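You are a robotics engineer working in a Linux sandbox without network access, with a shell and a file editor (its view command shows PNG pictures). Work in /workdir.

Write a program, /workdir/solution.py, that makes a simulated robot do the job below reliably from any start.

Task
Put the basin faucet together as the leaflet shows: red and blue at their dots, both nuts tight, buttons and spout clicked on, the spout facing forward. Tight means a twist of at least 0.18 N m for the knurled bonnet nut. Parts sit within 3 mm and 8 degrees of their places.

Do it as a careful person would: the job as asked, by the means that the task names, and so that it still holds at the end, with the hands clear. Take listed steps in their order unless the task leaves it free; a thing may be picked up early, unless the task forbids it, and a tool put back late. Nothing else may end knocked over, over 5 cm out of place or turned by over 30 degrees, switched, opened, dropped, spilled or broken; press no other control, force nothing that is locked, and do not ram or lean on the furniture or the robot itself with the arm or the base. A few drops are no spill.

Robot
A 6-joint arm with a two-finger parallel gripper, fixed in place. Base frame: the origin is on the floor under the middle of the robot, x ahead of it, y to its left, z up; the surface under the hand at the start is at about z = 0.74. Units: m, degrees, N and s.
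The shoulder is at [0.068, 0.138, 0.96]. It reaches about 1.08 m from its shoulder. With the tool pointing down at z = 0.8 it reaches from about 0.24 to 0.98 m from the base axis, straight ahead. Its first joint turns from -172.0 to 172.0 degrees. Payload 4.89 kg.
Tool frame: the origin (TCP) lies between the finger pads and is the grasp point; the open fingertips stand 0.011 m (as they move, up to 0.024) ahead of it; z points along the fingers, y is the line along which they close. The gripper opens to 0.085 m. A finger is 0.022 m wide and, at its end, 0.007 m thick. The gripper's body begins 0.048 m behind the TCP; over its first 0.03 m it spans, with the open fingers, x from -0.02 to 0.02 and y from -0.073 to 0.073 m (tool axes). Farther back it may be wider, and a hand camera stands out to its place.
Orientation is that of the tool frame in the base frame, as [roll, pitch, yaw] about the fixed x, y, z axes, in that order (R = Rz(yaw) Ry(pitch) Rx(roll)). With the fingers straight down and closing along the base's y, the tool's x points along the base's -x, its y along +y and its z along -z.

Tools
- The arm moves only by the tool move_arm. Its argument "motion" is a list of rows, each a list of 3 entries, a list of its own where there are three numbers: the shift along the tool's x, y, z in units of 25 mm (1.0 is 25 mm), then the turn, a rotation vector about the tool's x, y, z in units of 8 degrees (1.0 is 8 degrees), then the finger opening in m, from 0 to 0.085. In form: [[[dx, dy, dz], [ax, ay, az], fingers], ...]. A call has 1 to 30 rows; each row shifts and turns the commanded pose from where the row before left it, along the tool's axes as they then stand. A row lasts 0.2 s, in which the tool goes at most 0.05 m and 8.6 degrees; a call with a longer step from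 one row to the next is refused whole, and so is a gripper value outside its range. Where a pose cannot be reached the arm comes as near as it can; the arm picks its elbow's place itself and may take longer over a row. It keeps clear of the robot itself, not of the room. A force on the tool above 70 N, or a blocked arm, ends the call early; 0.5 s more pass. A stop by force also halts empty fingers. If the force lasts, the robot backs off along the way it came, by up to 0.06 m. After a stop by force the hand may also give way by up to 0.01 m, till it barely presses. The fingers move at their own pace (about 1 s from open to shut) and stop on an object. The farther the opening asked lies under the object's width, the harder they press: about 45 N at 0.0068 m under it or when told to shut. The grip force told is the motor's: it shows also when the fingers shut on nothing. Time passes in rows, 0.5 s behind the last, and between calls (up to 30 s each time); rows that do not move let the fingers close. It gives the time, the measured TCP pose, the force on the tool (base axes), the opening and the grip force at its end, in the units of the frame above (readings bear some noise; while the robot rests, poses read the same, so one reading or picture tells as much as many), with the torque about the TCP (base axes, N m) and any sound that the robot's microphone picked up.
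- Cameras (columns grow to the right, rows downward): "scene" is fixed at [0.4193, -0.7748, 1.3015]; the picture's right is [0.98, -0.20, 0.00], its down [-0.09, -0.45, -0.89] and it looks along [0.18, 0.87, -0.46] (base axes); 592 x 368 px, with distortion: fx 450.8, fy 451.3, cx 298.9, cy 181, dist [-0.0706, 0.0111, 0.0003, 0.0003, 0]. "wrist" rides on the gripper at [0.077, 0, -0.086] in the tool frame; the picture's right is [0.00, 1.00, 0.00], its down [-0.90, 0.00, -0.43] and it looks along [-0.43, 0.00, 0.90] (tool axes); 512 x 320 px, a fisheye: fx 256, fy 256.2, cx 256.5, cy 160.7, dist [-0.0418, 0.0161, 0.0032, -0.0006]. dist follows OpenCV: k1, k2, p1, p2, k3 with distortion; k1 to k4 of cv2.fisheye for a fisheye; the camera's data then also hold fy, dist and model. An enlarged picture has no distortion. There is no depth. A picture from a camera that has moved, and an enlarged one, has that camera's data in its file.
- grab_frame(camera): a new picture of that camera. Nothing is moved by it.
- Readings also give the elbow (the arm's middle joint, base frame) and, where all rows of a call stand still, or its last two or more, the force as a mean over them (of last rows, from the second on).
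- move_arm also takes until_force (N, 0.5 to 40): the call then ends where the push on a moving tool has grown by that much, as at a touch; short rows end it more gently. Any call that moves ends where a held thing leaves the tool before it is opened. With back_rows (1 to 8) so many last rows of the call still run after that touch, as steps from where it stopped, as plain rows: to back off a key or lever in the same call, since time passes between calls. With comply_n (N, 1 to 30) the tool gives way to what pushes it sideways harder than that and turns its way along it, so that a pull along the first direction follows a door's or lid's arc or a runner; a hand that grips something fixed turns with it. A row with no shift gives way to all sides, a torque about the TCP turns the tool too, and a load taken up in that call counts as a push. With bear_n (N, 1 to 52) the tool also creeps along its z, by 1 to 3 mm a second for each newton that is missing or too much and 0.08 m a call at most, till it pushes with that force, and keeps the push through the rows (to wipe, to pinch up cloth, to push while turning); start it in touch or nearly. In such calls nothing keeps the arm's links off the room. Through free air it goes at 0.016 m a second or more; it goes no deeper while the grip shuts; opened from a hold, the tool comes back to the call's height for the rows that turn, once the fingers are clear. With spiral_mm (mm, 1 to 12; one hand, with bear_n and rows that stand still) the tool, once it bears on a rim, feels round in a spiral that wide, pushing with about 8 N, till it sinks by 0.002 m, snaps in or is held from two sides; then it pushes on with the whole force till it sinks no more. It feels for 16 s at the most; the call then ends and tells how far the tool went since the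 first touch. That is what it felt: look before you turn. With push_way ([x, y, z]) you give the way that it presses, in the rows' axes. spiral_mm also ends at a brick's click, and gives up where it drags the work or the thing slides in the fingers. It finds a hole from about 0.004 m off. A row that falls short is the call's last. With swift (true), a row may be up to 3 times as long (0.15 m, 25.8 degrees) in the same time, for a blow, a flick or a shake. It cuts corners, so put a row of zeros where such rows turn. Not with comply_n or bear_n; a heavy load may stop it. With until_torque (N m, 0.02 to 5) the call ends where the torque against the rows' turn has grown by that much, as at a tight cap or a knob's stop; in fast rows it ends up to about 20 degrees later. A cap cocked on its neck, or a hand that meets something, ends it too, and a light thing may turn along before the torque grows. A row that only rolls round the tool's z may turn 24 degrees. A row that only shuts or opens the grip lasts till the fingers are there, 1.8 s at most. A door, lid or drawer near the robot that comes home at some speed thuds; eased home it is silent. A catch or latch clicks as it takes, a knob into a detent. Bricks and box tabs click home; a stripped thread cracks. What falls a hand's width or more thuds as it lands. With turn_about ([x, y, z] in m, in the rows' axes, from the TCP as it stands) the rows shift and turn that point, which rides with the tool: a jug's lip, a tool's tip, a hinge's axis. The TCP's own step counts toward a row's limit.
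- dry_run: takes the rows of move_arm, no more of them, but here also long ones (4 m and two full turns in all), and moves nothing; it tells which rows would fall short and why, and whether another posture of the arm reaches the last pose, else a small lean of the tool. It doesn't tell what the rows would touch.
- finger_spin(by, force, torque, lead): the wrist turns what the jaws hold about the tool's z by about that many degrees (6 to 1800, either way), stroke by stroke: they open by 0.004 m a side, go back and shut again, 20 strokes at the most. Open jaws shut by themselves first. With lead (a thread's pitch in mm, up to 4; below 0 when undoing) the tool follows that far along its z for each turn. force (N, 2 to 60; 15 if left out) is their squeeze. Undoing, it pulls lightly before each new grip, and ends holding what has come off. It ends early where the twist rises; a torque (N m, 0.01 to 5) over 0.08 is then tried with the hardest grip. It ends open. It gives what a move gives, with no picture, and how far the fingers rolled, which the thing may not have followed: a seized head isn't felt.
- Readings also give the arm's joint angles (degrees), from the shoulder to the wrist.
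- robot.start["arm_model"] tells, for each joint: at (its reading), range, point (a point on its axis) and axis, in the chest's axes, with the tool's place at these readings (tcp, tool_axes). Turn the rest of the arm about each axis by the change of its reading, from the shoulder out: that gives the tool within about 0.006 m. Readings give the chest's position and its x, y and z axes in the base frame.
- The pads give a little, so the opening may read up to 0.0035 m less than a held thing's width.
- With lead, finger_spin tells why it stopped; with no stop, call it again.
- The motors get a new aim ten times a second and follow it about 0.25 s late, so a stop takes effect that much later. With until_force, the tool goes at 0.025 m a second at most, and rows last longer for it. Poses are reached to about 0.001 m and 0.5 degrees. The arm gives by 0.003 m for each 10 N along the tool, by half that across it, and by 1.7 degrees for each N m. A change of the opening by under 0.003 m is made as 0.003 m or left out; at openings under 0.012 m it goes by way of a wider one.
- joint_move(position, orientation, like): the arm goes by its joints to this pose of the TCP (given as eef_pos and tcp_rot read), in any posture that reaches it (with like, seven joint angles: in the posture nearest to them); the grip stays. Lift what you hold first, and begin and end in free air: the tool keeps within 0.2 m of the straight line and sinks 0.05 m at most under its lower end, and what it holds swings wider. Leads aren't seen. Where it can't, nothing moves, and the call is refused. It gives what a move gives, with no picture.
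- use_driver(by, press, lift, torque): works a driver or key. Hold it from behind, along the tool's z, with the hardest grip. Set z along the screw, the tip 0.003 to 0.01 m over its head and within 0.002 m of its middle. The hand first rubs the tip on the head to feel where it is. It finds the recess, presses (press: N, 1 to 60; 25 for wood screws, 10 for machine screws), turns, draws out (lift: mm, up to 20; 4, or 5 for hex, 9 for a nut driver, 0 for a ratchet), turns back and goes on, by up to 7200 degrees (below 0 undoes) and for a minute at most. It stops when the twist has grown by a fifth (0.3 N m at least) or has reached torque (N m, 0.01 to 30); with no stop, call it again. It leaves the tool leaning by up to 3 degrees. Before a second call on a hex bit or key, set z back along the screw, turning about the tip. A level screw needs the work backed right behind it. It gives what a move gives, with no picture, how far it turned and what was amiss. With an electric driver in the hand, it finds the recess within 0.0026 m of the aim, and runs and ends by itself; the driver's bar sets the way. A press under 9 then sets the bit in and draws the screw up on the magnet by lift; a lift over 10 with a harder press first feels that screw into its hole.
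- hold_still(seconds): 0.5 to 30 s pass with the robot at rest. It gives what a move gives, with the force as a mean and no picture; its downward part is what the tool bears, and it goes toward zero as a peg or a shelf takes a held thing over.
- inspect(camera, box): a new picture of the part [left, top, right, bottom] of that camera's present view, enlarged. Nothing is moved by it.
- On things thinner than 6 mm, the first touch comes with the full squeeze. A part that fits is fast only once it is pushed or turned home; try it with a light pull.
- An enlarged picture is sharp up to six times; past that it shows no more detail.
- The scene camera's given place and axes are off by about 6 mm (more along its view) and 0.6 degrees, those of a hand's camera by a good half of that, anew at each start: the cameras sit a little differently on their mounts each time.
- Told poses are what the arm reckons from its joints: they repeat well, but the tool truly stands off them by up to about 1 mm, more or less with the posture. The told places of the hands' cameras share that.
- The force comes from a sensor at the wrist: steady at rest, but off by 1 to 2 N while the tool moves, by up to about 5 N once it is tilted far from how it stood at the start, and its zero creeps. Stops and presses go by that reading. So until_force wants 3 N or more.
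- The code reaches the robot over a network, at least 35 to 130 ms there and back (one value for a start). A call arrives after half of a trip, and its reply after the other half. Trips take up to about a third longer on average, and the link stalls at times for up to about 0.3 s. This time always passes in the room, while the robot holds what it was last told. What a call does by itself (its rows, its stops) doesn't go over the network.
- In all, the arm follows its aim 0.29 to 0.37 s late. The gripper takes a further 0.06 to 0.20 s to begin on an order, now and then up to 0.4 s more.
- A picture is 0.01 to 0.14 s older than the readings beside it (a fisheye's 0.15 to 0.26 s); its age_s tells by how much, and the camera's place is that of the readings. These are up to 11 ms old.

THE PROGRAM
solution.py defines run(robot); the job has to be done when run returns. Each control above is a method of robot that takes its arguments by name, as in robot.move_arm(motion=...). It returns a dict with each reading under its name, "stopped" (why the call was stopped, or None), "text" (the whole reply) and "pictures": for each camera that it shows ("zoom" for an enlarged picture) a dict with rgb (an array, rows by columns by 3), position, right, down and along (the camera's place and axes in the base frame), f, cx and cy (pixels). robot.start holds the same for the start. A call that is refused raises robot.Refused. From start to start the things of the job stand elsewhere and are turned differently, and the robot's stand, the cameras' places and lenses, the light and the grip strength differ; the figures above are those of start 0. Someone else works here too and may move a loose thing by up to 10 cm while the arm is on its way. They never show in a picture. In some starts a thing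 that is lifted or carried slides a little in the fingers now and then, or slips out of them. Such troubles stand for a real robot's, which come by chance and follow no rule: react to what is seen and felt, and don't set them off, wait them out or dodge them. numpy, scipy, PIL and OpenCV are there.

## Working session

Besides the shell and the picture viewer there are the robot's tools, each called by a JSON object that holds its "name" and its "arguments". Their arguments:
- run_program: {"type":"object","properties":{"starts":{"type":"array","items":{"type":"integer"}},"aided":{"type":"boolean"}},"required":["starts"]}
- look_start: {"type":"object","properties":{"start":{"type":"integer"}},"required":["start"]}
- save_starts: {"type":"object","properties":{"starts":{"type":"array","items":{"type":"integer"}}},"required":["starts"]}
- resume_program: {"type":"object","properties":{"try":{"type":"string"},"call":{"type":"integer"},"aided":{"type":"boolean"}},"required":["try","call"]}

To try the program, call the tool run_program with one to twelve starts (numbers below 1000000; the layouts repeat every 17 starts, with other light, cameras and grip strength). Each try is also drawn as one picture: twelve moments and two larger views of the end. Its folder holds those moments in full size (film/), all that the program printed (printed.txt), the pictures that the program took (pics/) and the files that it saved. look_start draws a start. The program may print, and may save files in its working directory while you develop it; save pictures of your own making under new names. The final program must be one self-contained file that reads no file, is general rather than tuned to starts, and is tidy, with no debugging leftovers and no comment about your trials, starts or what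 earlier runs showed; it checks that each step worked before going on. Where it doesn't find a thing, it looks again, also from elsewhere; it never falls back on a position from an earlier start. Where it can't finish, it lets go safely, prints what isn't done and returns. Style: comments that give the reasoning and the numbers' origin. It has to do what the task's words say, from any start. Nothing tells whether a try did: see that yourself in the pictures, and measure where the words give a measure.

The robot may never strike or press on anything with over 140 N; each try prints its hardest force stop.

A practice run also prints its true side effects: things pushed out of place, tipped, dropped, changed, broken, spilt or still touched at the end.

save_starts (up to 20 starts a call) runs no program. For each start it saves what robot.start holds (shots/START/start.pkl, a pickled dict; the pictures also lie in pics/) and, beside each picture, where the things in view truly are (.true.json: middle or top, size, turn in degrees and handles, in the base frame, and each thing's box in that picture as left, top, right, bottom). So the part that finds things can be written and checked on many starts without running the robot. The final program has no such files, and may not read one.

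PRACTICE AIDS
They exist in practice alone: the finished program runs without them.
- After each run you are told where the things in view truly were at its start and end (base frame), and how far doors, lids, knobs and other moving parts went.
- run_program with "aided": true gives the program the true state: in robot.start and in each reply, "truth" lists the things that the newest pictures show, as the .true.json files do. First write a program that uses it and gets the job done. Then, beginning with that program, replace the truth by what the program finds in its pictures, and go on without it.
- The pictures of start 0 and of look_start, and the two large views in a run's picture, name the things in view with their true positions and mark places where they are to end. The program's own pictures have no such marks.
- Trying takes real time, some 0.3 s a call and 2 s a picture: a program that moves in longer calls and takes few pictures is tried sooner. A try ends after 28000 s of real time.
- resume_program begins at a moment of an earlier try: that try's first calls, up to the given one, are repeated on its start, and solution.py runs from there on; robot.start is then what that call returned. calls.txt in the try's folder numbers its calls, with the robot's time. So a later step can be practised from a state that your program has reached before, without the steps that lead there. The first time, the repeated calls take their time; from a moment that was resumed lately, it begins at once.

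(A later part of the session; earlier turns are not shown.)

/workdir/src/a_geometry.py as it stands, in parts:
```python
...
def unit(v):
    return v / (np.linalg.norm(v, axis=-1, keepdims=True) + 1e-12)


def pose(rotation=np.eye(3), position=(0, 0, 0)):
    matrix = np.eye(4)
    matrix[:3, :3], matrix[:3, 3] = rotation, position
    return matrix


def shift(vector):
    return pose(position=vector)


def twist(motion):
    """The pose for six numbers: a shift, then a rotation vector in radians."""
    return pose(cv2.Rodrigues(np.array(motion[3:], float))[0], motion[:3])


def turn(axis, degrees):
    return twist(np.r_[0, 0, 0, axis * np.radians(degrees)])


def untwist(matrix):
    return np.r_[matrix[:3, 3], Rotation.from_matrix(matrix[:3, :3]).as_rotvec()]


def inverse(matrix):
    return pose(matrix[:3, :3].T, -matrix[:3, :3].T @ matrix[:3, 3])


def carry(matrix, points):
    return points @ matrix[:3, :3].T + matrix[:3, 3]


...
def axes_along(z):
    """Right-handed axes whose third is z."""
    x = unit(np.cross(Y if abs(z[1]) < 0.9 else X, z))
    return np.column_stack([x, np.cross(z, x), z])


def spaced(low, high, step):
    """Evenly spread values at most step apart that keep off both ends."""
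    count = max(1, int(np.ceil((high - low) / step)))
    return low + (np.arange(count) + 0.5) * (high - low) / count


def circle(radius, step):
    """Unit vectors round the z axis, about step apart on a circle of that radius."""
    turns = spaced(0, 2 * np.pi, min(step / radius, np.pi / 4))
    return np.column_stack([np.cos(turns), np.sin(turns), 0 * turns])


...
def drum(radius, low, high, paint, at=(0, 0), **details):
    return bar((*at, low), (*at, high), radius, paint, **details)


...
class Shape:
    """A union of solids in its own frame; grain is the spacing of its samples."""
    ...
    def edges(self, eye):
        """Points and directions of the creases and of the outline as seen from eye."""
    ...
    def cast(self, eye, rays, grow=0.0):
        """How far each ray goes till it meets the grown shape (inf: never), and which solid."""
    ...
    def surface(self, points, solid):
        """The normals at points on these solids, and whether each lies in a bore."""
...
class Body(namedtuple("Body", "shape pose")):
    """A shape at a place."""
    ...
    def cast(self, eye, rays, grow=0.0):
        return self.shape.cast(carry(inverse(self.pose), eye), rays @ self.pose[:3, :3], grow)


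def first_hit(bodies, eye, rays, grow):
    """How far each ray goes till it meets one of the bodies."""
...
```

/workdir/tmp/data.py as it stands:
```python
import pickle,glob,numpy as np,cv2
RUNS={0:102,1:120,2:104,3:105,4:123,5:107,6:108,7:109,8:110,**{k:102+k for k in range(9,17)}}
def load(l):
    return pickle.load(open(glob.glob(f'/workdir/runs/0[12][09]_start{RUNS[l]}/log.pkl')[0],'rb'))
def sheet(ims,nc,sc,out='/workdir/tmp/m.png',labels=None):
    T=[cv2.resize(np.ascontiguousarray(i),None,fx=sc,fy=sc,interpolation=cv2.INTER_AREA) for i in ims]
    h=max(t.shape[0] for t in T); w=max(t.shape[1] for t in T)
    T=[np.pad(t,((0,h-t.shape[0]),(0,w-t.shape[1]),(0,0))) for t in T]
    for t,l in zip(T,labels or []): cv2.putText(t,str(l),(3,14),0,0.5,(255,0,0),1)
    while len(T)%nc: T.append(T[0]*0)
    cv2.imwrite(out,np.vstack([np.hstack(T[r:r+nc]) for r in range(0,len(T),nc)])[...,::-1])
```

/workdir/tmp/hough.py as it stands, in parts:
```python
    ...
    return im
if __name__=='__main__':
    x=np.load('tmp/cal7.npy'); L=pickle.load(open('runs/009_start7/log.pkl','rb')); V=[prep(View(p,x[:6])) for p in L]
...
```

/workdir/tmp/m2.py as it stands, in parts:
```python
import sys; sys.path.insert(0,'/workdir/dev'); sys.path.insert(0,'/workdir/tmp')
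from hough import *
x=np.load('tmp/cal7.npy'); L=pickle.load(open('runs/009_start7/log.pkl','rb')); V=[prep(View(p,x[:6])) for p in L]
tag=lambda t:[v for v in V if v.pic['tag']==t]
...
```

View /workdir/tmp/m.png

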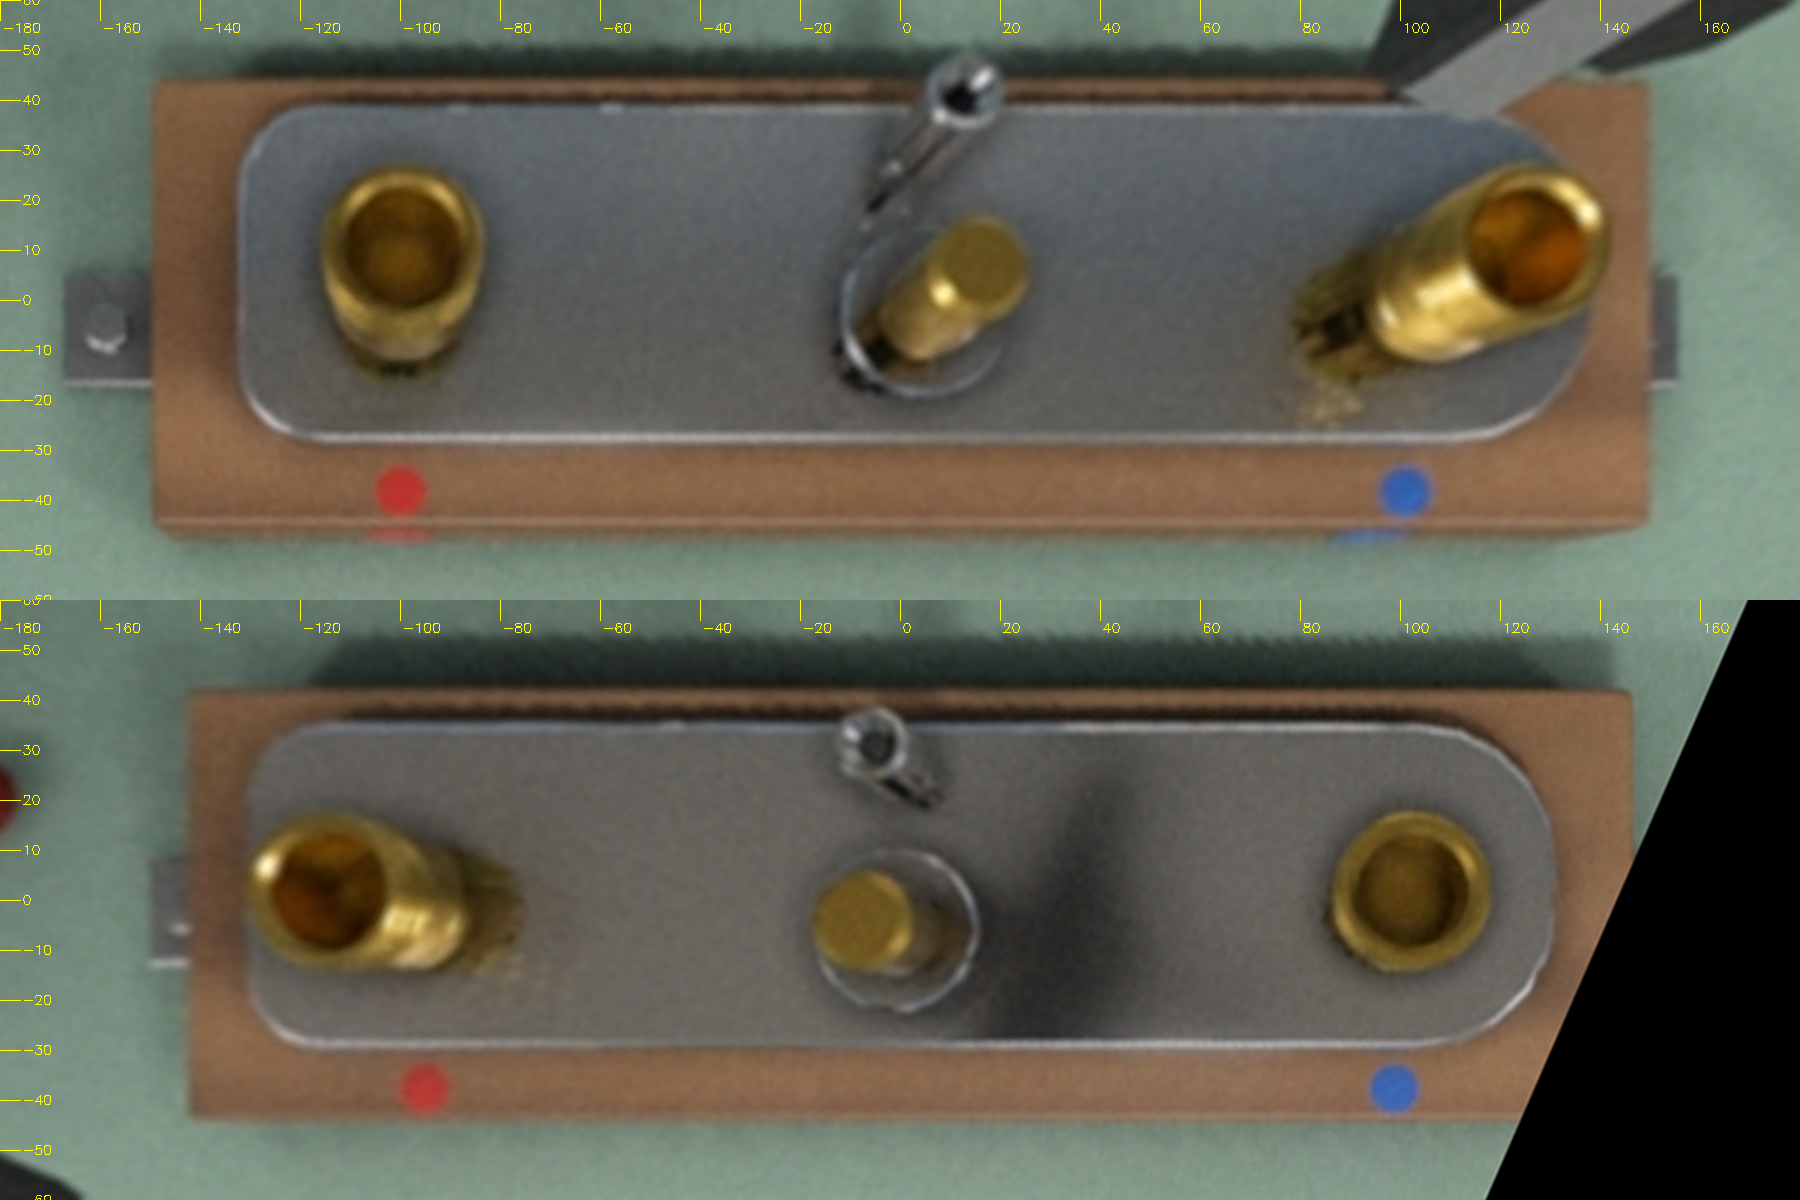

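```bash
cd /workdir/src; cat > b_things.py <<'E'


# -------------------------------------------------------------- the things
# Each part has its origin in the middle of its foot and z along its axis.

def cartridge(colour):
    return Shape([drum(10, 0, 4, 0, rims=(0,)), drum(10, 4, 16, colour), drum(10, 16, 21, BRASS, rims=(1,)),
                  drum(7, 21, 37, BRASS), box((-4.4, 4.4), (-4.4, 4.4), (37, 53), BRASS),
                  drum(3, 53, 60.5, BRASS)], grain=1)


def button(colour):
    return Shape([drum(9.2, 0, 9.3, colour), drum(9.2, 9.3, 11.3, colour, taper=-2.2, rims=(1,))], grain=1)


def handle():
    solids = [box((-10.2, 10.2), (-10.2, 10.2), (0, 16), GREY)._replace(bore=5 * MM)]
    for way in (X, Y, -X, -Y):
        solids += [bar(10 * way + 8 * Z, 19.5 * way + 8 * Z, 4.2, GREY, rims=()),
                   bar(19.5 * way + 8 * Z, 28.4 * way + 8 * Z, 6, GREY)]
    return Shape(solids, grain=1)


def spout():
    """A tube that rises from its socket, runs 100 mm along x and turns down to the nozzle."""
    quarter = np.linspace(0, np.pi / 2, 5)
    line = ([(0, 0, 29.5)] + [(25 - 25 * np.cos(a), 0, 68 + 25 * np.sin(a)) for a in quarter]
            + [(86 + 14 * np.sin(a), 0, 79 + 14 * np.cos(a)) for a in quarter] + [(100, 0, 61)])
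    return Shape([drum(15, 0, 26, GREY, bore=11), drum(15, 26, 29.5, GREY, taper=-4, rims=()),
                  drum(12.3, 48, 61, GREY, at=(100, 0))]
                 + [bar(a, b, 11.3, GREY, rims=()) for a, b in zip(line, line[1:])], grain=2)


# The base has x from the left socket to the right one and its front at -y.
SOCKETS = ((-100, 0), (100, 0))
DOTS = ((-100, -38), (100, -38))
POST, GUIDE = (0, -6), (0, 27)


def base():
    solids = [box((-150, 150), (-44.5, 44.5), (0, 20), WOOD, rims=()),
              box((-128, 128), (-30, 36), (20, 30), GREY, rims=()),
              box((-172, 172), (-11, 11), (0, 6), 0, rims=()),
              drum(16, 30, 34, 0, at=POST, rims=()), drum(9, 34, 58, BRASS, at=POST, rims=(1,)),
              drum(9, 58, 60, BRASS, at=POST, taper=-2, rims=(1,)),
              drum(6.7, 30, 53.6, 0, at=GUIDE, rims=(1,))]
    for socket, dot in zip(SOCKETS, DOTS):
        solids += [drum(14.3, 30, 53.4, BRASS, at=socket, rims=()),
                   drum(14.3, 53.4, 54.4, BRASS, at=socket, taper=-0.9, rims=(1,), bore=12),
                   drum(4.6, 20, 21, RED | BLUE, at=dot, rims=(1,))]
    return Shape(solids, grain=1)


BASE = base()
HOLDER = (-84, 0)  # where the lift rod stands on the spout rest
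REST = Shape([box((-95, 95), (-30, 30), (0, 12), WOOD), box((27, 57), (-22, 22), (12, 56), WOOD, rims=(1,)),
              drum(8, 12, 32.5, GREY, at=HOLDER, rims=(1,)), drum(9, 12, 30.5, GREY, at=(-56, 0), rims=(1,))],
             grain=3)
CARTRIDGE = {colour: cartridge(colour) for colour in (RED, BLUE)}
BUTTON = {colour: button(colour) for colour in (RED, BLUE)}
NUT = Shape([drum(18, 0, 15.5, BRASS, bore=7.7)])
COVER = Shape([drum(21.8, 0, 38.5, GREY), drum(21.8, 38.5, 40.5, GREY, taper=-1.8, rims=(1,), bore=7.7)])
HANDLE = handle()
SEAL = Shape([drum(15.5, 0, 8, BLACK, bore=9.5)], grain=1)
SPOUT = spout()
ROD = Shape([drum(2.3, 0, 67, GREY, rims=(0,)), drum(6.8, 67, 82, GREY)], grain=1)


def fingertip(width):
    """How far the fingertips stand ahead of the TCP; they swing on links 57 mm long."""
    return 0.011 + 0.94 * (np.sqrt(0.0571 ** 2 - (width / 2 - 0.0049) ** 2) - 0.043)


@functools.lru_cache
def gripper(width):
    """The gripper in the tool frame. The last three solids are palm, camera and wrist."""
    half, tip = width / 2 / MM, fingertip(width) / MM
    solids = []
    for side in (-1, 1):
        solids += [box((-11, 11), (side * half, side * (half + 7.5)), (tip - 37, tip), 0),
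                   box((-14, 14), (side * half, side * (half + 22)), (tip - 50, tip - 36), 0)]
    span = max(half + 31, 64)
    return Shape(solids + [box((-20, 20), (-span, span), (-100, tip - 50), 0), drum(42, -150, -70, 0),
                           box((30, 105), (-22, 22), (-135, -72), 0), drum(45, -290, -150, 0)])
E
cat > c_vision.py <<'E'


# ------------------------------------------------------------------ vision

# Where each paint lies in the plane of log(red / green) and log(blue / green),
# counted from the table's own colour so that the light's cast drops out. Light
# and shade stretch each paint from a point to a line.
PAINT_LINES = {GREEN: ((-0.15, 0.02), (0.02, 0)), GREY: ((0.02, 0.21), (0.25, 0.02)),
               WOOD: ((0.38, -0.1), (0.56, -0.4)), BRASS: ((0.22, -0.45), (0.5, -1.4)),
               RED: ((0.95, 0), (1.5, 0)), BLUE: ((-0.2, 0.45), (-0.6, 0.66))}


def tones(rgb, blur):
    """Log brightness and the two log colour ratios of each pixel."""
    logs = np.log(cv2.GaussianBlur(rgb.astype(np.float32), (0, 0), blur) + 4)
    return np.dstack([logs.mean(2), logs[..., 0] - logs[..., 1], logs[..., 2] - logs[..., 1]])


def table_colour(pictures):
    """The colour ratios of the table: the most common among the greenish pixels."""
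    ratios = np.vstack([tones(p["rgb"], 1)[::4, ::4, 1:].reshape(-1, 2) for p in pictures])
    ratios = ratios[(ratios < -0.04).all(1)]
    colour = np.median(ratios, 0)
    for _ in range(4):
        colour = ratios[np.linalg.norm(ratios - colour, axis=1) < 0.06].mean(0)
    return colour


class Lens:
    """What the pictures of the hand camera share: its error of mounting and its colour cast."""

    def __init__(self, green):
        self.mount, self.green = np.eye(4), green


class View:
    """An enlarged picture, which is a plain pinhole picture, with the hand that shows in it."""

    def __init__(self, picture, lens, tool, width):
        axes = np.column_stack([picture[key] for key in ("right", "down", "along")])
        self.told = pose(Rotation.from_matrix(axes).as_matrix(), picture["position"])
        self.lens, self.f, self.centre = lens, picture["f"], np.array([picture["cx"], picture["cy"]])
        self.size = np.array(picture["rgb"].shape[1::-1])
        self.hand = Body(Shape(gripper(width).solids[:-2]), tool)
        # Chrome often differs from the table in colour alone, so colour counts double.
        self.tones = tones(picture["rgb"], 0.8) * np.float32([1, 2, 2])
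        smooth = tones(picture["rgb"], 1.1)
        ratios, gaps = smooth[..., 1:] - np.float32(lens.green), []
        for a, b in np.float32(list(PAINT_LINES.values())):
            share = np.clip((ratios - a) @ (b - a) / ((b - a) @ (b - a)), 0, 1)
            gaps.append(np.linalg.norm(ratios - a - share[..., None] * (b - a), axis=2))
        self.paint = np.uint8(list(PAINT_LINES))[np.argmin(gaps, 0)]
        # Black rubber is about a third as bright as the table; shadows on it stay green.
        green = self.paint == GREEN
        level = np.median(smooth[green, 0] if green.any() else smooth[..., 0])
        self.paint[(self.paint == GREY) & (smooth[..., 0] < level - 0.6)] |= BLACK

    @property
    def pose(self):
        return self.told @ self.lens.mount

    @property
    def eye(self):
        return self.pose[:3, 3]

    def pixels(self, points):
        local = carry(inverse(self.pose), points)
        return self.centre + self.f * local[..., :2] / np.maximum(local[..., 2:], 1e-3)

    def within(self, pixels):
        return ((pixels >= 1) & (pixels <= self.size - 2)).all(-1)

    def shows(self, points, others):
        """Which points lie in the picture, clear of the hand and of the other bodies."""
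        rays = points - self.eye
        depth = first_hit([self.hand, *others], self.eye, unit(rays), 1 * MM)
        return self.within(self.pixels(points)) & (depth > np.linalg.norm(rays, axis=1) - 2 * MM)

    def paint_at(self, points):
        """The paint bits that the picture shows at these points; 0 outside it."""
        pixels = self.pixels(points)
        column, row = np.moveaxis(np.clip(pixels + 0.5, 0, self.size - 1).astype(int), -1, 0)
        return self.paint[row, column] * self.within(pixels)


def paint_template(view, body, others):
    """Points on and just round a body with the paints that they should show (0: none of its own)."""
    eye, middle, shape = view.eye, body.middle(), body.shape
    step = max(shape.grain, shape.radius / 40)
    ticks = spaced(-shape.radius - 4 * step, shape.radius + 4 * step, step)
    grid = np.stack(np.meshgrid(ticks, ticks, [0]), -1).reshape(-1, 3)
    rays = unit(middle + grid @ axes_along(unit(middle - eye)).T - eye)
    depth, solid = body.cast(eye, rays)
    hit = np.isfinite(depth)
    points = eye + rays[hit] * depth[hit, None]
    normals, hollow = shape.surface(carry(inverse(body.pose), points), solid[hit])
    normals = normals @ body.pose[:3, :3].T
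    mirrored = rays[hit, 2] - 2 * (rays[hit] * normals).sum(1) * normals[:, 2]
    paints = shape.paint[solid[hit]]
    telling = (paints > 0) & ~hollow & ((paints != GREY) | (mirrored > 0.2))
    mask = np.uint8(hit).reshape(len(ticks), -1)
    gap = cv2.distanceTransform(1 - mask, cv2.DIST_L2, 3).ravel()
    rim = (gap > 1.5) & (gap < 3.5)
    points = np.vstack([points[telling], eye + rays[rim] * np.linalg.norm(middle - eye)])
    paints = np.r_[paints[telling], np.zeros(rim.sum(), int)]
    shown = view.shows(points, others)
    return points[shown], paints[shown]


def paint_match(views, body, others, shifts=np.zeros((1, 3))):
    """How well the colours fit the body, from 0 to 1, for each of these shifts of it.

    Every paint of the body has to fit, however little there is of it, and so has
    the rim round it: the result is the geometric mean over them.
    """
    own = np.bitwise_or.reduce(body.shape.paint)
    groups = sorted({0, *body.shape.paint})
    good, count = np.zeros((2, len(groups), len(shifts)))
    for view in views:
        points, paints = paint_template(view, body, others)
        for index, paint in enumerate(groups):
            some = points[paints == paint]
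            seen = view.paint_at(some[::len(some) // 100 + 1, None] + shifts)
            weight = len(some) / max(1, len(seen))
            count[index] += weight * (seen > 0).sum(0)
            good[index] += weight * (seen & paint > 0 if paint else (seen > 0) & (seen & own == 0)).sum(0)
    return np.exp(np.log((good + 1) / (count + 5)).mean(0))


def edge_samples(view, body, others, reach):
    """The body's visible edges and the steps of tone that the picture shows across them.

    Returns the points, the direction across each, and for each a row of offsets
    up to reach with the strength (0 to 1) of a step at that offset.
    """
    eye = view.eye
    found = body.shape.edges(carry(inverse(body.pose), eye))
    points = carry(body.pose, np.vstack([points for points, _ in found]))
    ways = np.vstack([ways for _, ways in found]) @ body.pose[:3, :3].T
    rays, depth = unit(points - eye), np.linalg.norm(points - eye, axis=1)
    across = np.cross(ways, rays)
    keep = ((np.linalg.norm(across, axis=1) > 0.3) & view.shows(points, others)
            & (body.cast(eye, rays, -0.4 * MM)[0] > depth - 1 * MM))
    points, ways, across = points[keep], ways[keep], unit(across[keep])
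    if not keep.any():
        return points, across, np.zeros((0, 1)), np.zeros((0, 1))
    step = max(depth.mean() / view.f, reach / 14)
    offsets = np.arange(-round(reach / step) - 2, round(reach / step) + 3) * step
    # Three rows side by side along the edge: steps that run another way wash out.
    profile = 0
    for along in (-0.7 * MM, 0, 0.7 * MM):
        row = (points + along * ways)[:, None] + offsets[:, None] * across[:, None]
        profile += cv2.remap(view.tones, np.float32(view.pixels(row)), None, cv2.INTER_LINEAR,
                             borderMode=cv2.BORDER_REPLICATE) / 3
    rise = np.linalg.norm(profile[:, 2:] - profile[:, :-2], axis=2)
    left, peak, right = rise[:, :-2], rise[:, 1:-1], rise[:, 2:]
    summit = (peak > left) & (peak >= right)
    between = summit * (left - right) / np.minimum(2 * (left - 2 * peak + right), -1e-6)
    # A step of 0.08, some four times the grain of a poor picture, counts half.
    return points, across, offsets[2:-2] + between * step, summit * peak ** 2 / (peak ** 2 + 0.08 ** 2)


def edge_match(views, body, others):
    """The share of the body's visible edges that the pictures bear out."""
    support = []
    for view in views:
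        _, _, offsets, strength = edge_samples(view, body, others, 1.5 * MM)
        spread = np.hypot(0.3 * MM, 0.7 * np.linalg.norm(body.middle() - view.eye) / view.f)
        support.append((strength * np.exp(-0.5 * (offsets / spread) ** 2)).max(1))
    return np.concatenate(support).sum() / (sum(map(len, support)) + 10)


def freedom(shifts, turns, axes=np.eye(3)):
    """The ways in which a fit may move a body: how far (mm, degrees) along and about these axes."""
    scales = np.r_[np.multiply(shifts, MM), np.radians(turns)]
    return (np.kron(np.eye(2), axes) * scales)[:, scales > 0]


ON_TABLE = freedom((5, 5, 0), (0, 0, 10))
ANY_WAY = freedom((5, 5, 5), (10, 10, 10))


def fit(views, body, others, free, reach, calibrate=False):
    """Move the body, by about reach at most, till its edges lie on those of the pictures.

    Chrome and threads show many false edges. So each point is drawn to all steps
    near it, the less the farther they are, and that nearness narrows round by round.
    With calibrate the camera's mounting is fitted too; it is off by about 3 mm
    and 0.3 degrees.
    """
    lens = views[0].lens
    mount_free = freedom((3, 3, 3), (0.4, 0.4, 0.4))[:, :6 * calibrate]
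    last = np.hypot(0.15 * MM, 0.6 * np.mean([np.linalg.norm(body.middle() - v.eye) / v.f for v in views]))
    total = np.zeros(free.shape[1] + mount_free.shape[1])
    for spreads in np.geomspace(max(reach / 2, last), last, 16).reshape(4, 4):
        middle, rows = body.middle(), []
        for view in views:
            points, across, offsets, strength = edge_samples(view, body, others, 2.5 * spreads[0])
            moved = np.c_[across, np.cross(points - middle, across)] @ free
            local, normal = carry(inverse(view.pose), points), across @ view.pose[:3, :3]
            slopes = np.c_[moved, -np.c_[normal, np.cross(local, normal)] @ mount_free]
            rows.append((slopes, offsets, strength))
        change = 0 * total
        for spread in spreads:
            # The points' errors are far from independent, so each counts a tenth
            # against the wish to move no farther than free suggests.
            matrix, vector = np.eye(len(total)), -total
            for slopes, offsets, strength in rows:
                pull = strength * np.exp(-0.5 * ((offsets - (slopes @ change)[:, None]) / spread) ** 2)
                pull *= 0.1 / spread ** 2 / (pull.sum(1, keepdims=True) + 0.2)
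                matrix += slopes.T * pull.sum(1) @ slopes
                vector = vector + slopes.T @ (pull * offsets).sum(1)
            change = np.linalg.solve(matrix, vector)
        total += change
        own, mount = np.split(change, [free.shape[1]])
        body = body.at(shift(middle) @ twist(free @ own) @ shift(-middle) @ body.pose)
        lens.mount = lens.mount @ twist(mount_free @ mount)
    return body
E
cat > /workdir/src/build.py <<'E'
import glob,sys,os
d=os.path.dirname(os.path.abspath(__file__))
open(sys.argv[1] if len(sys.argv)>1 else '/workdir/dev/sol.py','w').write(''.join(open(f).read() for f in sorted(glob.glob(d+'/[a-z]_*.py'))))
E
python3 build.py; cd ../tmp; cat >> data.py <<'E'
import sys; sys.path.insert(0,'/workdir/dev')
np.set_printoptions(precision=2,suppress=True,linewidth=170)
def mkviews(P,lens,w=0.085):
    import sol
    V=[]
    for p in P:
        v=sol.View(p,lens,sol.pose(p['tool_R'],p['tool_p']),round(p.get('w',w),3)); v.rgb=p['rgb']; v.tag=p.get('tag'); V.append(v)
    return V
def draw(v,bodies,others=(),sc=1,crop=None,hand=False):
    import sol
    I=cv2.resize(v.rgb,None,fx=sc,fy=sc,interpolation=cv2.INTER_CUBIC)
    for b in list(bodies):
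        pts=sol.edge_samples(v,b,[o for o in others if o is not b],0.001)[0]
        for u in v.pixels(pts): cv2.circle(I,tuple((((u+0.5)*sc-0.5)*16).round().astype(int).tolist()),9,(255,0,255),-1,cv2.LINE_AA,4)
    if hand:
        for pts,_ in v.hand.shape.creases:
            for u in v.pixels(sol.carry(v.hand.pose,pts)).clip(-999,999): cv2.circle(I,tuple((u*sc).round().astype(int).tolist()),1,(255,255,0),-1)
    if crop is not None:
        c=v.pixels(crop.middle())*sc; r=crop.shape.radius*1.05/np.linalg.norm(crop.middle()-v.eye)*v.f*sc
        M=np.array([[200/r,0,200-200/r*c[0]],[0,200/r,200-200/r*c[1]]]); I=cv2.warpAffine(I,M,(400,400),flags=cv2.INTER_AREA)
    return I
def paints(v):
    col={1:(60,140,70),2:(200,200,200),4:(130,70,30),8:(255,220,0),16:(255,0,0),32:(0,60,255),66:(0,0,0)}
    L=np.zeros((256,3),np.uint8)
    for k,c in col.items(): L[k]=c
    return L[v.paint]
E
cat > t.py <<'E'
from data import *
from sol import *
import time
Q=pickle.load(open('/workdir/runs/009_start7/log.pkl','rb')); Q8=pickle.load(open('/workdir/runs/008_start7/log.pkl','rb'))
lens=Lens(table_colour(Q[38:])); print(lens.green)
V=mkviews(Q8+Q[:33],lens,0.0)
A=np.array([0.5445,0.4524]);B=np.array([0.7148,0.3477])
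b=Body(BASE,shift([*(A+B)/2,TABLE])@turn(Z,-31.6)); lens.mount=twist(np.load('cal7.npy')[:6])
t=time.time(); b=fit(V,b,[],freedom((2,2,2),(0.5,0.5,2)),1.5*MM,True); print(time.time()-t,untwist(b.pose)*1000,untwist(lens.mount)*1000,edge_match(V,b,[]))
pickle.dump((lens.mount,b.pose),open('cal7.pkl','wb'))
W=mkviews(Q[33:],lens,0.0); ims=[]
T={'cart':(CARTRIDGE[RED],(0.831,0.28),151),'cover':(COVER,(0.809,0.16),0),'handle':(HANDLE,(0.732,0.469),-40),'nut':(NUT,(0.385,0.523),0),'button':(BUTTON[RED],(0.463,0.532),0)}
for k,(s,xy,yaw) in T.items():
    w=[v for v in W if v.tag==k]; q=[p for p in Q if p['tag']==k][0]
    b=Body(s,shift([*q['target'][:2],TABLE])@turn(Z,yaw)); b=fit(w,b,[],ON_TABLE,3*MM); print(k,q['target'],untwist(b.pose)*[1e3,1e3,1e3,57.3,57.3,57.3],edge_match(w,b,[]),paint_match(w,b,[]))
    ims+=[draw(v,[b],sc=2,crop=b) for v in w]
sheet(ims,5,1)
E
python3 t.py
```

```text
[-0.17 -0.1 ]
1.001404047012329 [ 629.19  399.41  739.79  -13.43    4.85 -546.78] [-2.14 -0.26 -1.08  2.68  5.09 -0.56] 0.689397099310801
cart [0.41 0.58 0.77] [412.78 583.62 740.     0.     0.   142.18] 0.6123043314834025 [0.13]
cover [0.17 0.56 0.76] [166.53 561.79 740.     0.     0.    -0.  ] 0.6233354686641526 [0.97]
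handle [0.4  0.73 0.75] [394.82 730.11 740.     0.     0.   -42.73] 0.330462917027963 [0.91]
nut [0.39 0.52 0.75] [384.67 522.84 740.     0.     0.     0.  ] 0.6191352132339545 [0.97]
button [0.46 0.53 0.75] [462.56 531.64 740.     0.     0.     0.  ] 0.5872590245849991 [0.83]
```

View /workdir/tmp/m.png

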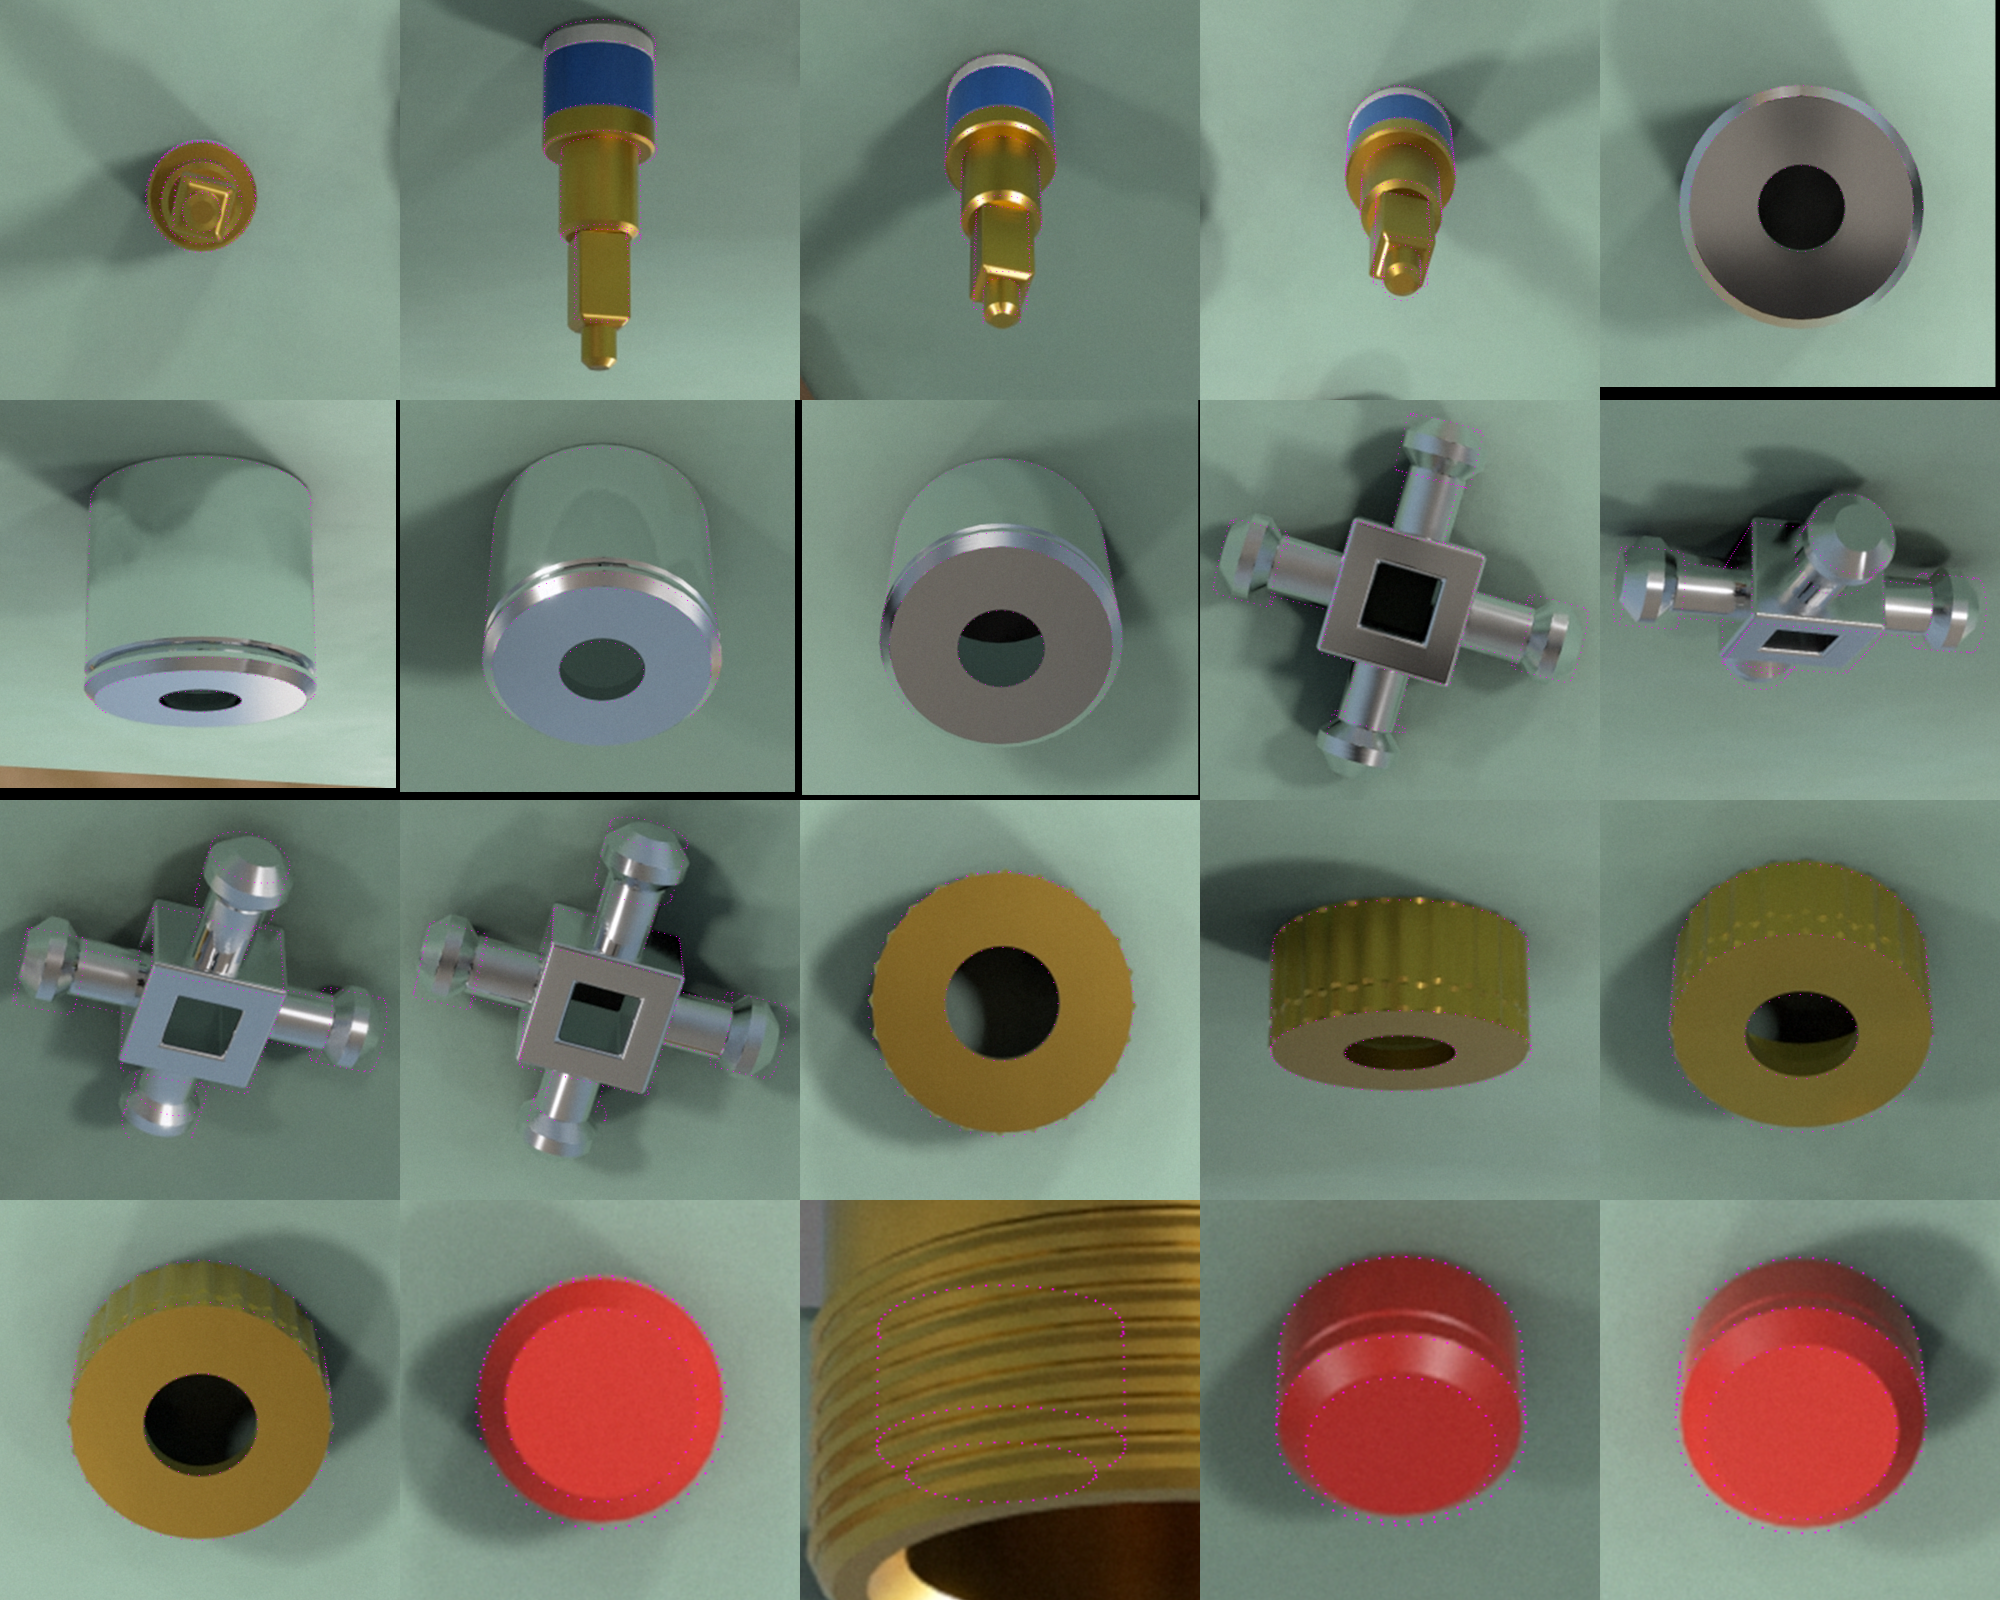

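```bash
cd /workdir/tmp; cat > dims.py <<'E'
from data import *
from sol import *
import sol,sys
Q=pickle.load(open('/workdir/runs/009_start7/log.pkl','rb')); Q8=pickle.load(open('/workdir/runs/008_start7/log.pkl','rb'))
lens=Lens(table_colour(Q[38:])); lens.mount,bp=pickle.load(open('cal7.pkl','rb'))
W=mkviews(Q[33:],lens,0.0); del W[32]
def tune(make,p,w,P,free=ON_TABLE,others=[],cal=False,rounds=3):
    b=fit(w,Body(make(**p),P),others,free,3*MM)
    for st in (0.5,0.3,0.15,0.1)[:rounds+1]:
        for k in p:
            sc=lambda d: edge_match(w,Body(make(**{**p,k:p[k]+d}),b.pose),others)
            ds=np.array([-2,-1,0,1,2])*st; p[k]=round(p[k]+ds[np.argmax([sc(d) for d in ds])],2)
        b=fit(w,Body(make(**p),b.pose),others,free,1*MM,cal)
    print(make.__name__,{k:float(v) for k,v in p.items()},round(edge_match(w,b,others),3),untwist(b.pose)*[1e3,1e3,1e3,57.3,57.3,57.3],flush=True); return b
at=lambda x,y,a:shift([x,y,TABLE])@turn(Z,a)
tag=lambda t:[v for v in W if v.tag==t]
def cart(r,z1,z2,z3,c,r2,z4,c2,h,z5,r3,z6):
    return Shape([drum(r,0,z1,0,rims=(0,)),drum(r,z1,z2,BLUE),drum(r,z2,z3-c,BRASS,rims=(1,)),drum(r,z3-c,z3,BRASS,taper=-c,rims=(1,)),drum(r2,z3,z4-c2,BRASS),drum(r2,z4-c2,z4,BRASS,taper=-c2,rims=(1,)),box((-h,h),(-h,h),(z4,z5),BRASS),drum(r3,z5,z6-1.5,BRASS),drum(r3,z6-1.5,z6,BRASS,taper=-1.5,rims=(1,))],grain=1)
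def hand(h,z,i,ra,a,b,c,d,rk,r0,r1):
    S=[box((-h,h),(-h,h),(0,z),GREY),box((-i,i),(-i,i),(z-1,z),0,rims=(1,))]
    for w in (X,Y,-X,-Y):
        P=lambda s:s*w+8*Z
        S+=[bar(P(10),P(a),ra,GREY,rims=()),bar(P(a),P(b),r0,GREY,taper=rk-r0,rims=()),bar(P(b),P(c),rk,GREY),bar(P(c),P(d),rk,GREY,taper=r1-rk,rims=(1,))]
    return Shape(S,grain=1)
def butt(r,z,c,d): return Shape([drum(r,0,z-c,RED),drum(r,z-c,z,RED,taper=-d,rims=(1,))],grain=1)
def cover(r,z,c,d,b): return Shape([drum(r,0,z-c,GREY),drum(r,z-c,z,GREY,taper=-d,rims=(1,),bore=b)])
def nut(r,z,b): return Shape([drum(r,0,z,BRASS,bore=b)])
def rest(l,w,t,x0,x1,y,z,hx,hr,hz,px,pr,pz): return Shape([box((-l,l),(-w,w),(0,t),WOOD),box((x0,x1),(-y,y),(t,z),WOOD,rims=(1,)),drum(hr,t,hz,GREY,at=(hx,0),rims=(1,)),drum(pr,t,pz,GREY,at=(px,0),rims=(1,))],grain=3)
def rod(r,a,b,c,d,k,r0,r1): return Shape([drum(r,0,a,GREY,rims=()),drum(r0,a,b,GREY,taper=k-r0,rims=()),drum(k,b,c,GREY),drum(k,c,d,GREY,taper=r1-k,rims=(1,))],grain=1)
if __name__=='__main__':
  B=[(tune(cart,dict(r=10,z1=4,z2=16,z3=21,c=1.2,r2=7,z4=37,c2=1,h=4.4,z5=53,r3=3,z6=60.5),tag('cart'),at(.413,.584,-140)),'cart'),
  (tune(hand,dict(h=10.2,z=16,i=5.2,ra=4.2,a=19.5,b=22.5,c=25,d=28.4,rk=6,r0=3.5,r1=3),tag('handle'),at(.395,.731,-45)),'handle'),
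  (tune(butt,dict(r=9,z=11.3,c=2,d=2),tag('button'),at(.463,.532,0)),'button'),
  (tune(cover,dict(r=21.8,z=40.5,c=2,d=1.8,b=7.7),tag('cover'),at(.167,.562,0)),'cover'),
  (tune(nut,dict(r=18,z=15.5,b=7.7),tag('nut'),at(.385,.523,0)),'nut')]
  r=tune(rest,dict(l=95,w=30,t=12,x0=27,x1=57,y=22,z=56,hx=-84,hr=8,hz=32.5,px=-56,pr=9,pz=30.5),tag('rest'),at(.586,.596,-17))
  B+=[(r,'rest'),(tune(rod,dict(r=2.3,a=67,b=69,c=80,d=82,k=6.8,r0=5,r1=5),tag('rod'),shift([.506,.62,.752]),freedom((3,3,0),(3,3,0)),[r]),'rod')]
  sheet([draw(v,[b],sc=2,crop=b) for b,t in B if t in('handle','rest','rod') for v in tag(t)[:4]],4,1.1)
E
python3 dims.py
```

```text
/workdir/dev/sol.py:184: RuntimeWarning: invalid value encountered in scalar divide
  slope = np.diff(solid.radii)[0] / (2 * solid.half[2])
Traceback (most recent call last):
  File "/workdir/tmp/dims.py", line 31, in <module>
    B=[(tune(cart,dict(r=10,z1=4,z2=16,z3=21,c=1.2,r2=7,z4=37,c2=1,h=4.4,z5=53,r3=3,z6=60.5),tag('cart'),at(.413,.584,-140)),'cart'),
        ~~~~^^^^^^^^^^^^^^^^^^^^^^^^^^^^^^^^^^^^^^^^^^^^^^^^^^^^^^^^^^^^^^^^^^^^^^^^^^^^^^^^^^^^^^^^^^^^^^^^^^^^^^^^^^^^^^^^
  File "/workdir/tmp/dims.py", line 12, in tune
    ds=np.array([-2,-1,0,1,2])*st; p[k]=round(p[k]+ds[np.argmax([sc(d) for d in ds])],2)
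                                                                 ~~^^^
  File "/workdir/tmp/dims.py", line 11, in <lambda>
    sc=lambda d: edge_match(w,Body(make(**{**p,k:p[k]+d}),b.pose),others)
                 ~~~~~~~~~~^^^^^^^^^^^^^^^^^^^^^^^^^^^^^^^^^^^^^^^^^^^^^^
  File "/workdir/dev/sol.py", line 513, in edge_match
    _, _, offsets, strength = edge_samples(view, body, others, 1.5 * MM)
                              ~~~~~~~~~~~~^^^^^^^^^^^^^^^^^^^^^^^^^^^^^^
  File "/workdir/dev/sol.py", line 494, in edge_samples
    offsets = np.arange(-round(reach / step) - 2, round(reach / step) + 3) * step
                         ~~~~~^^^^^^^^^^^^^^
ValueError: cannot convert float NaN to integer
```

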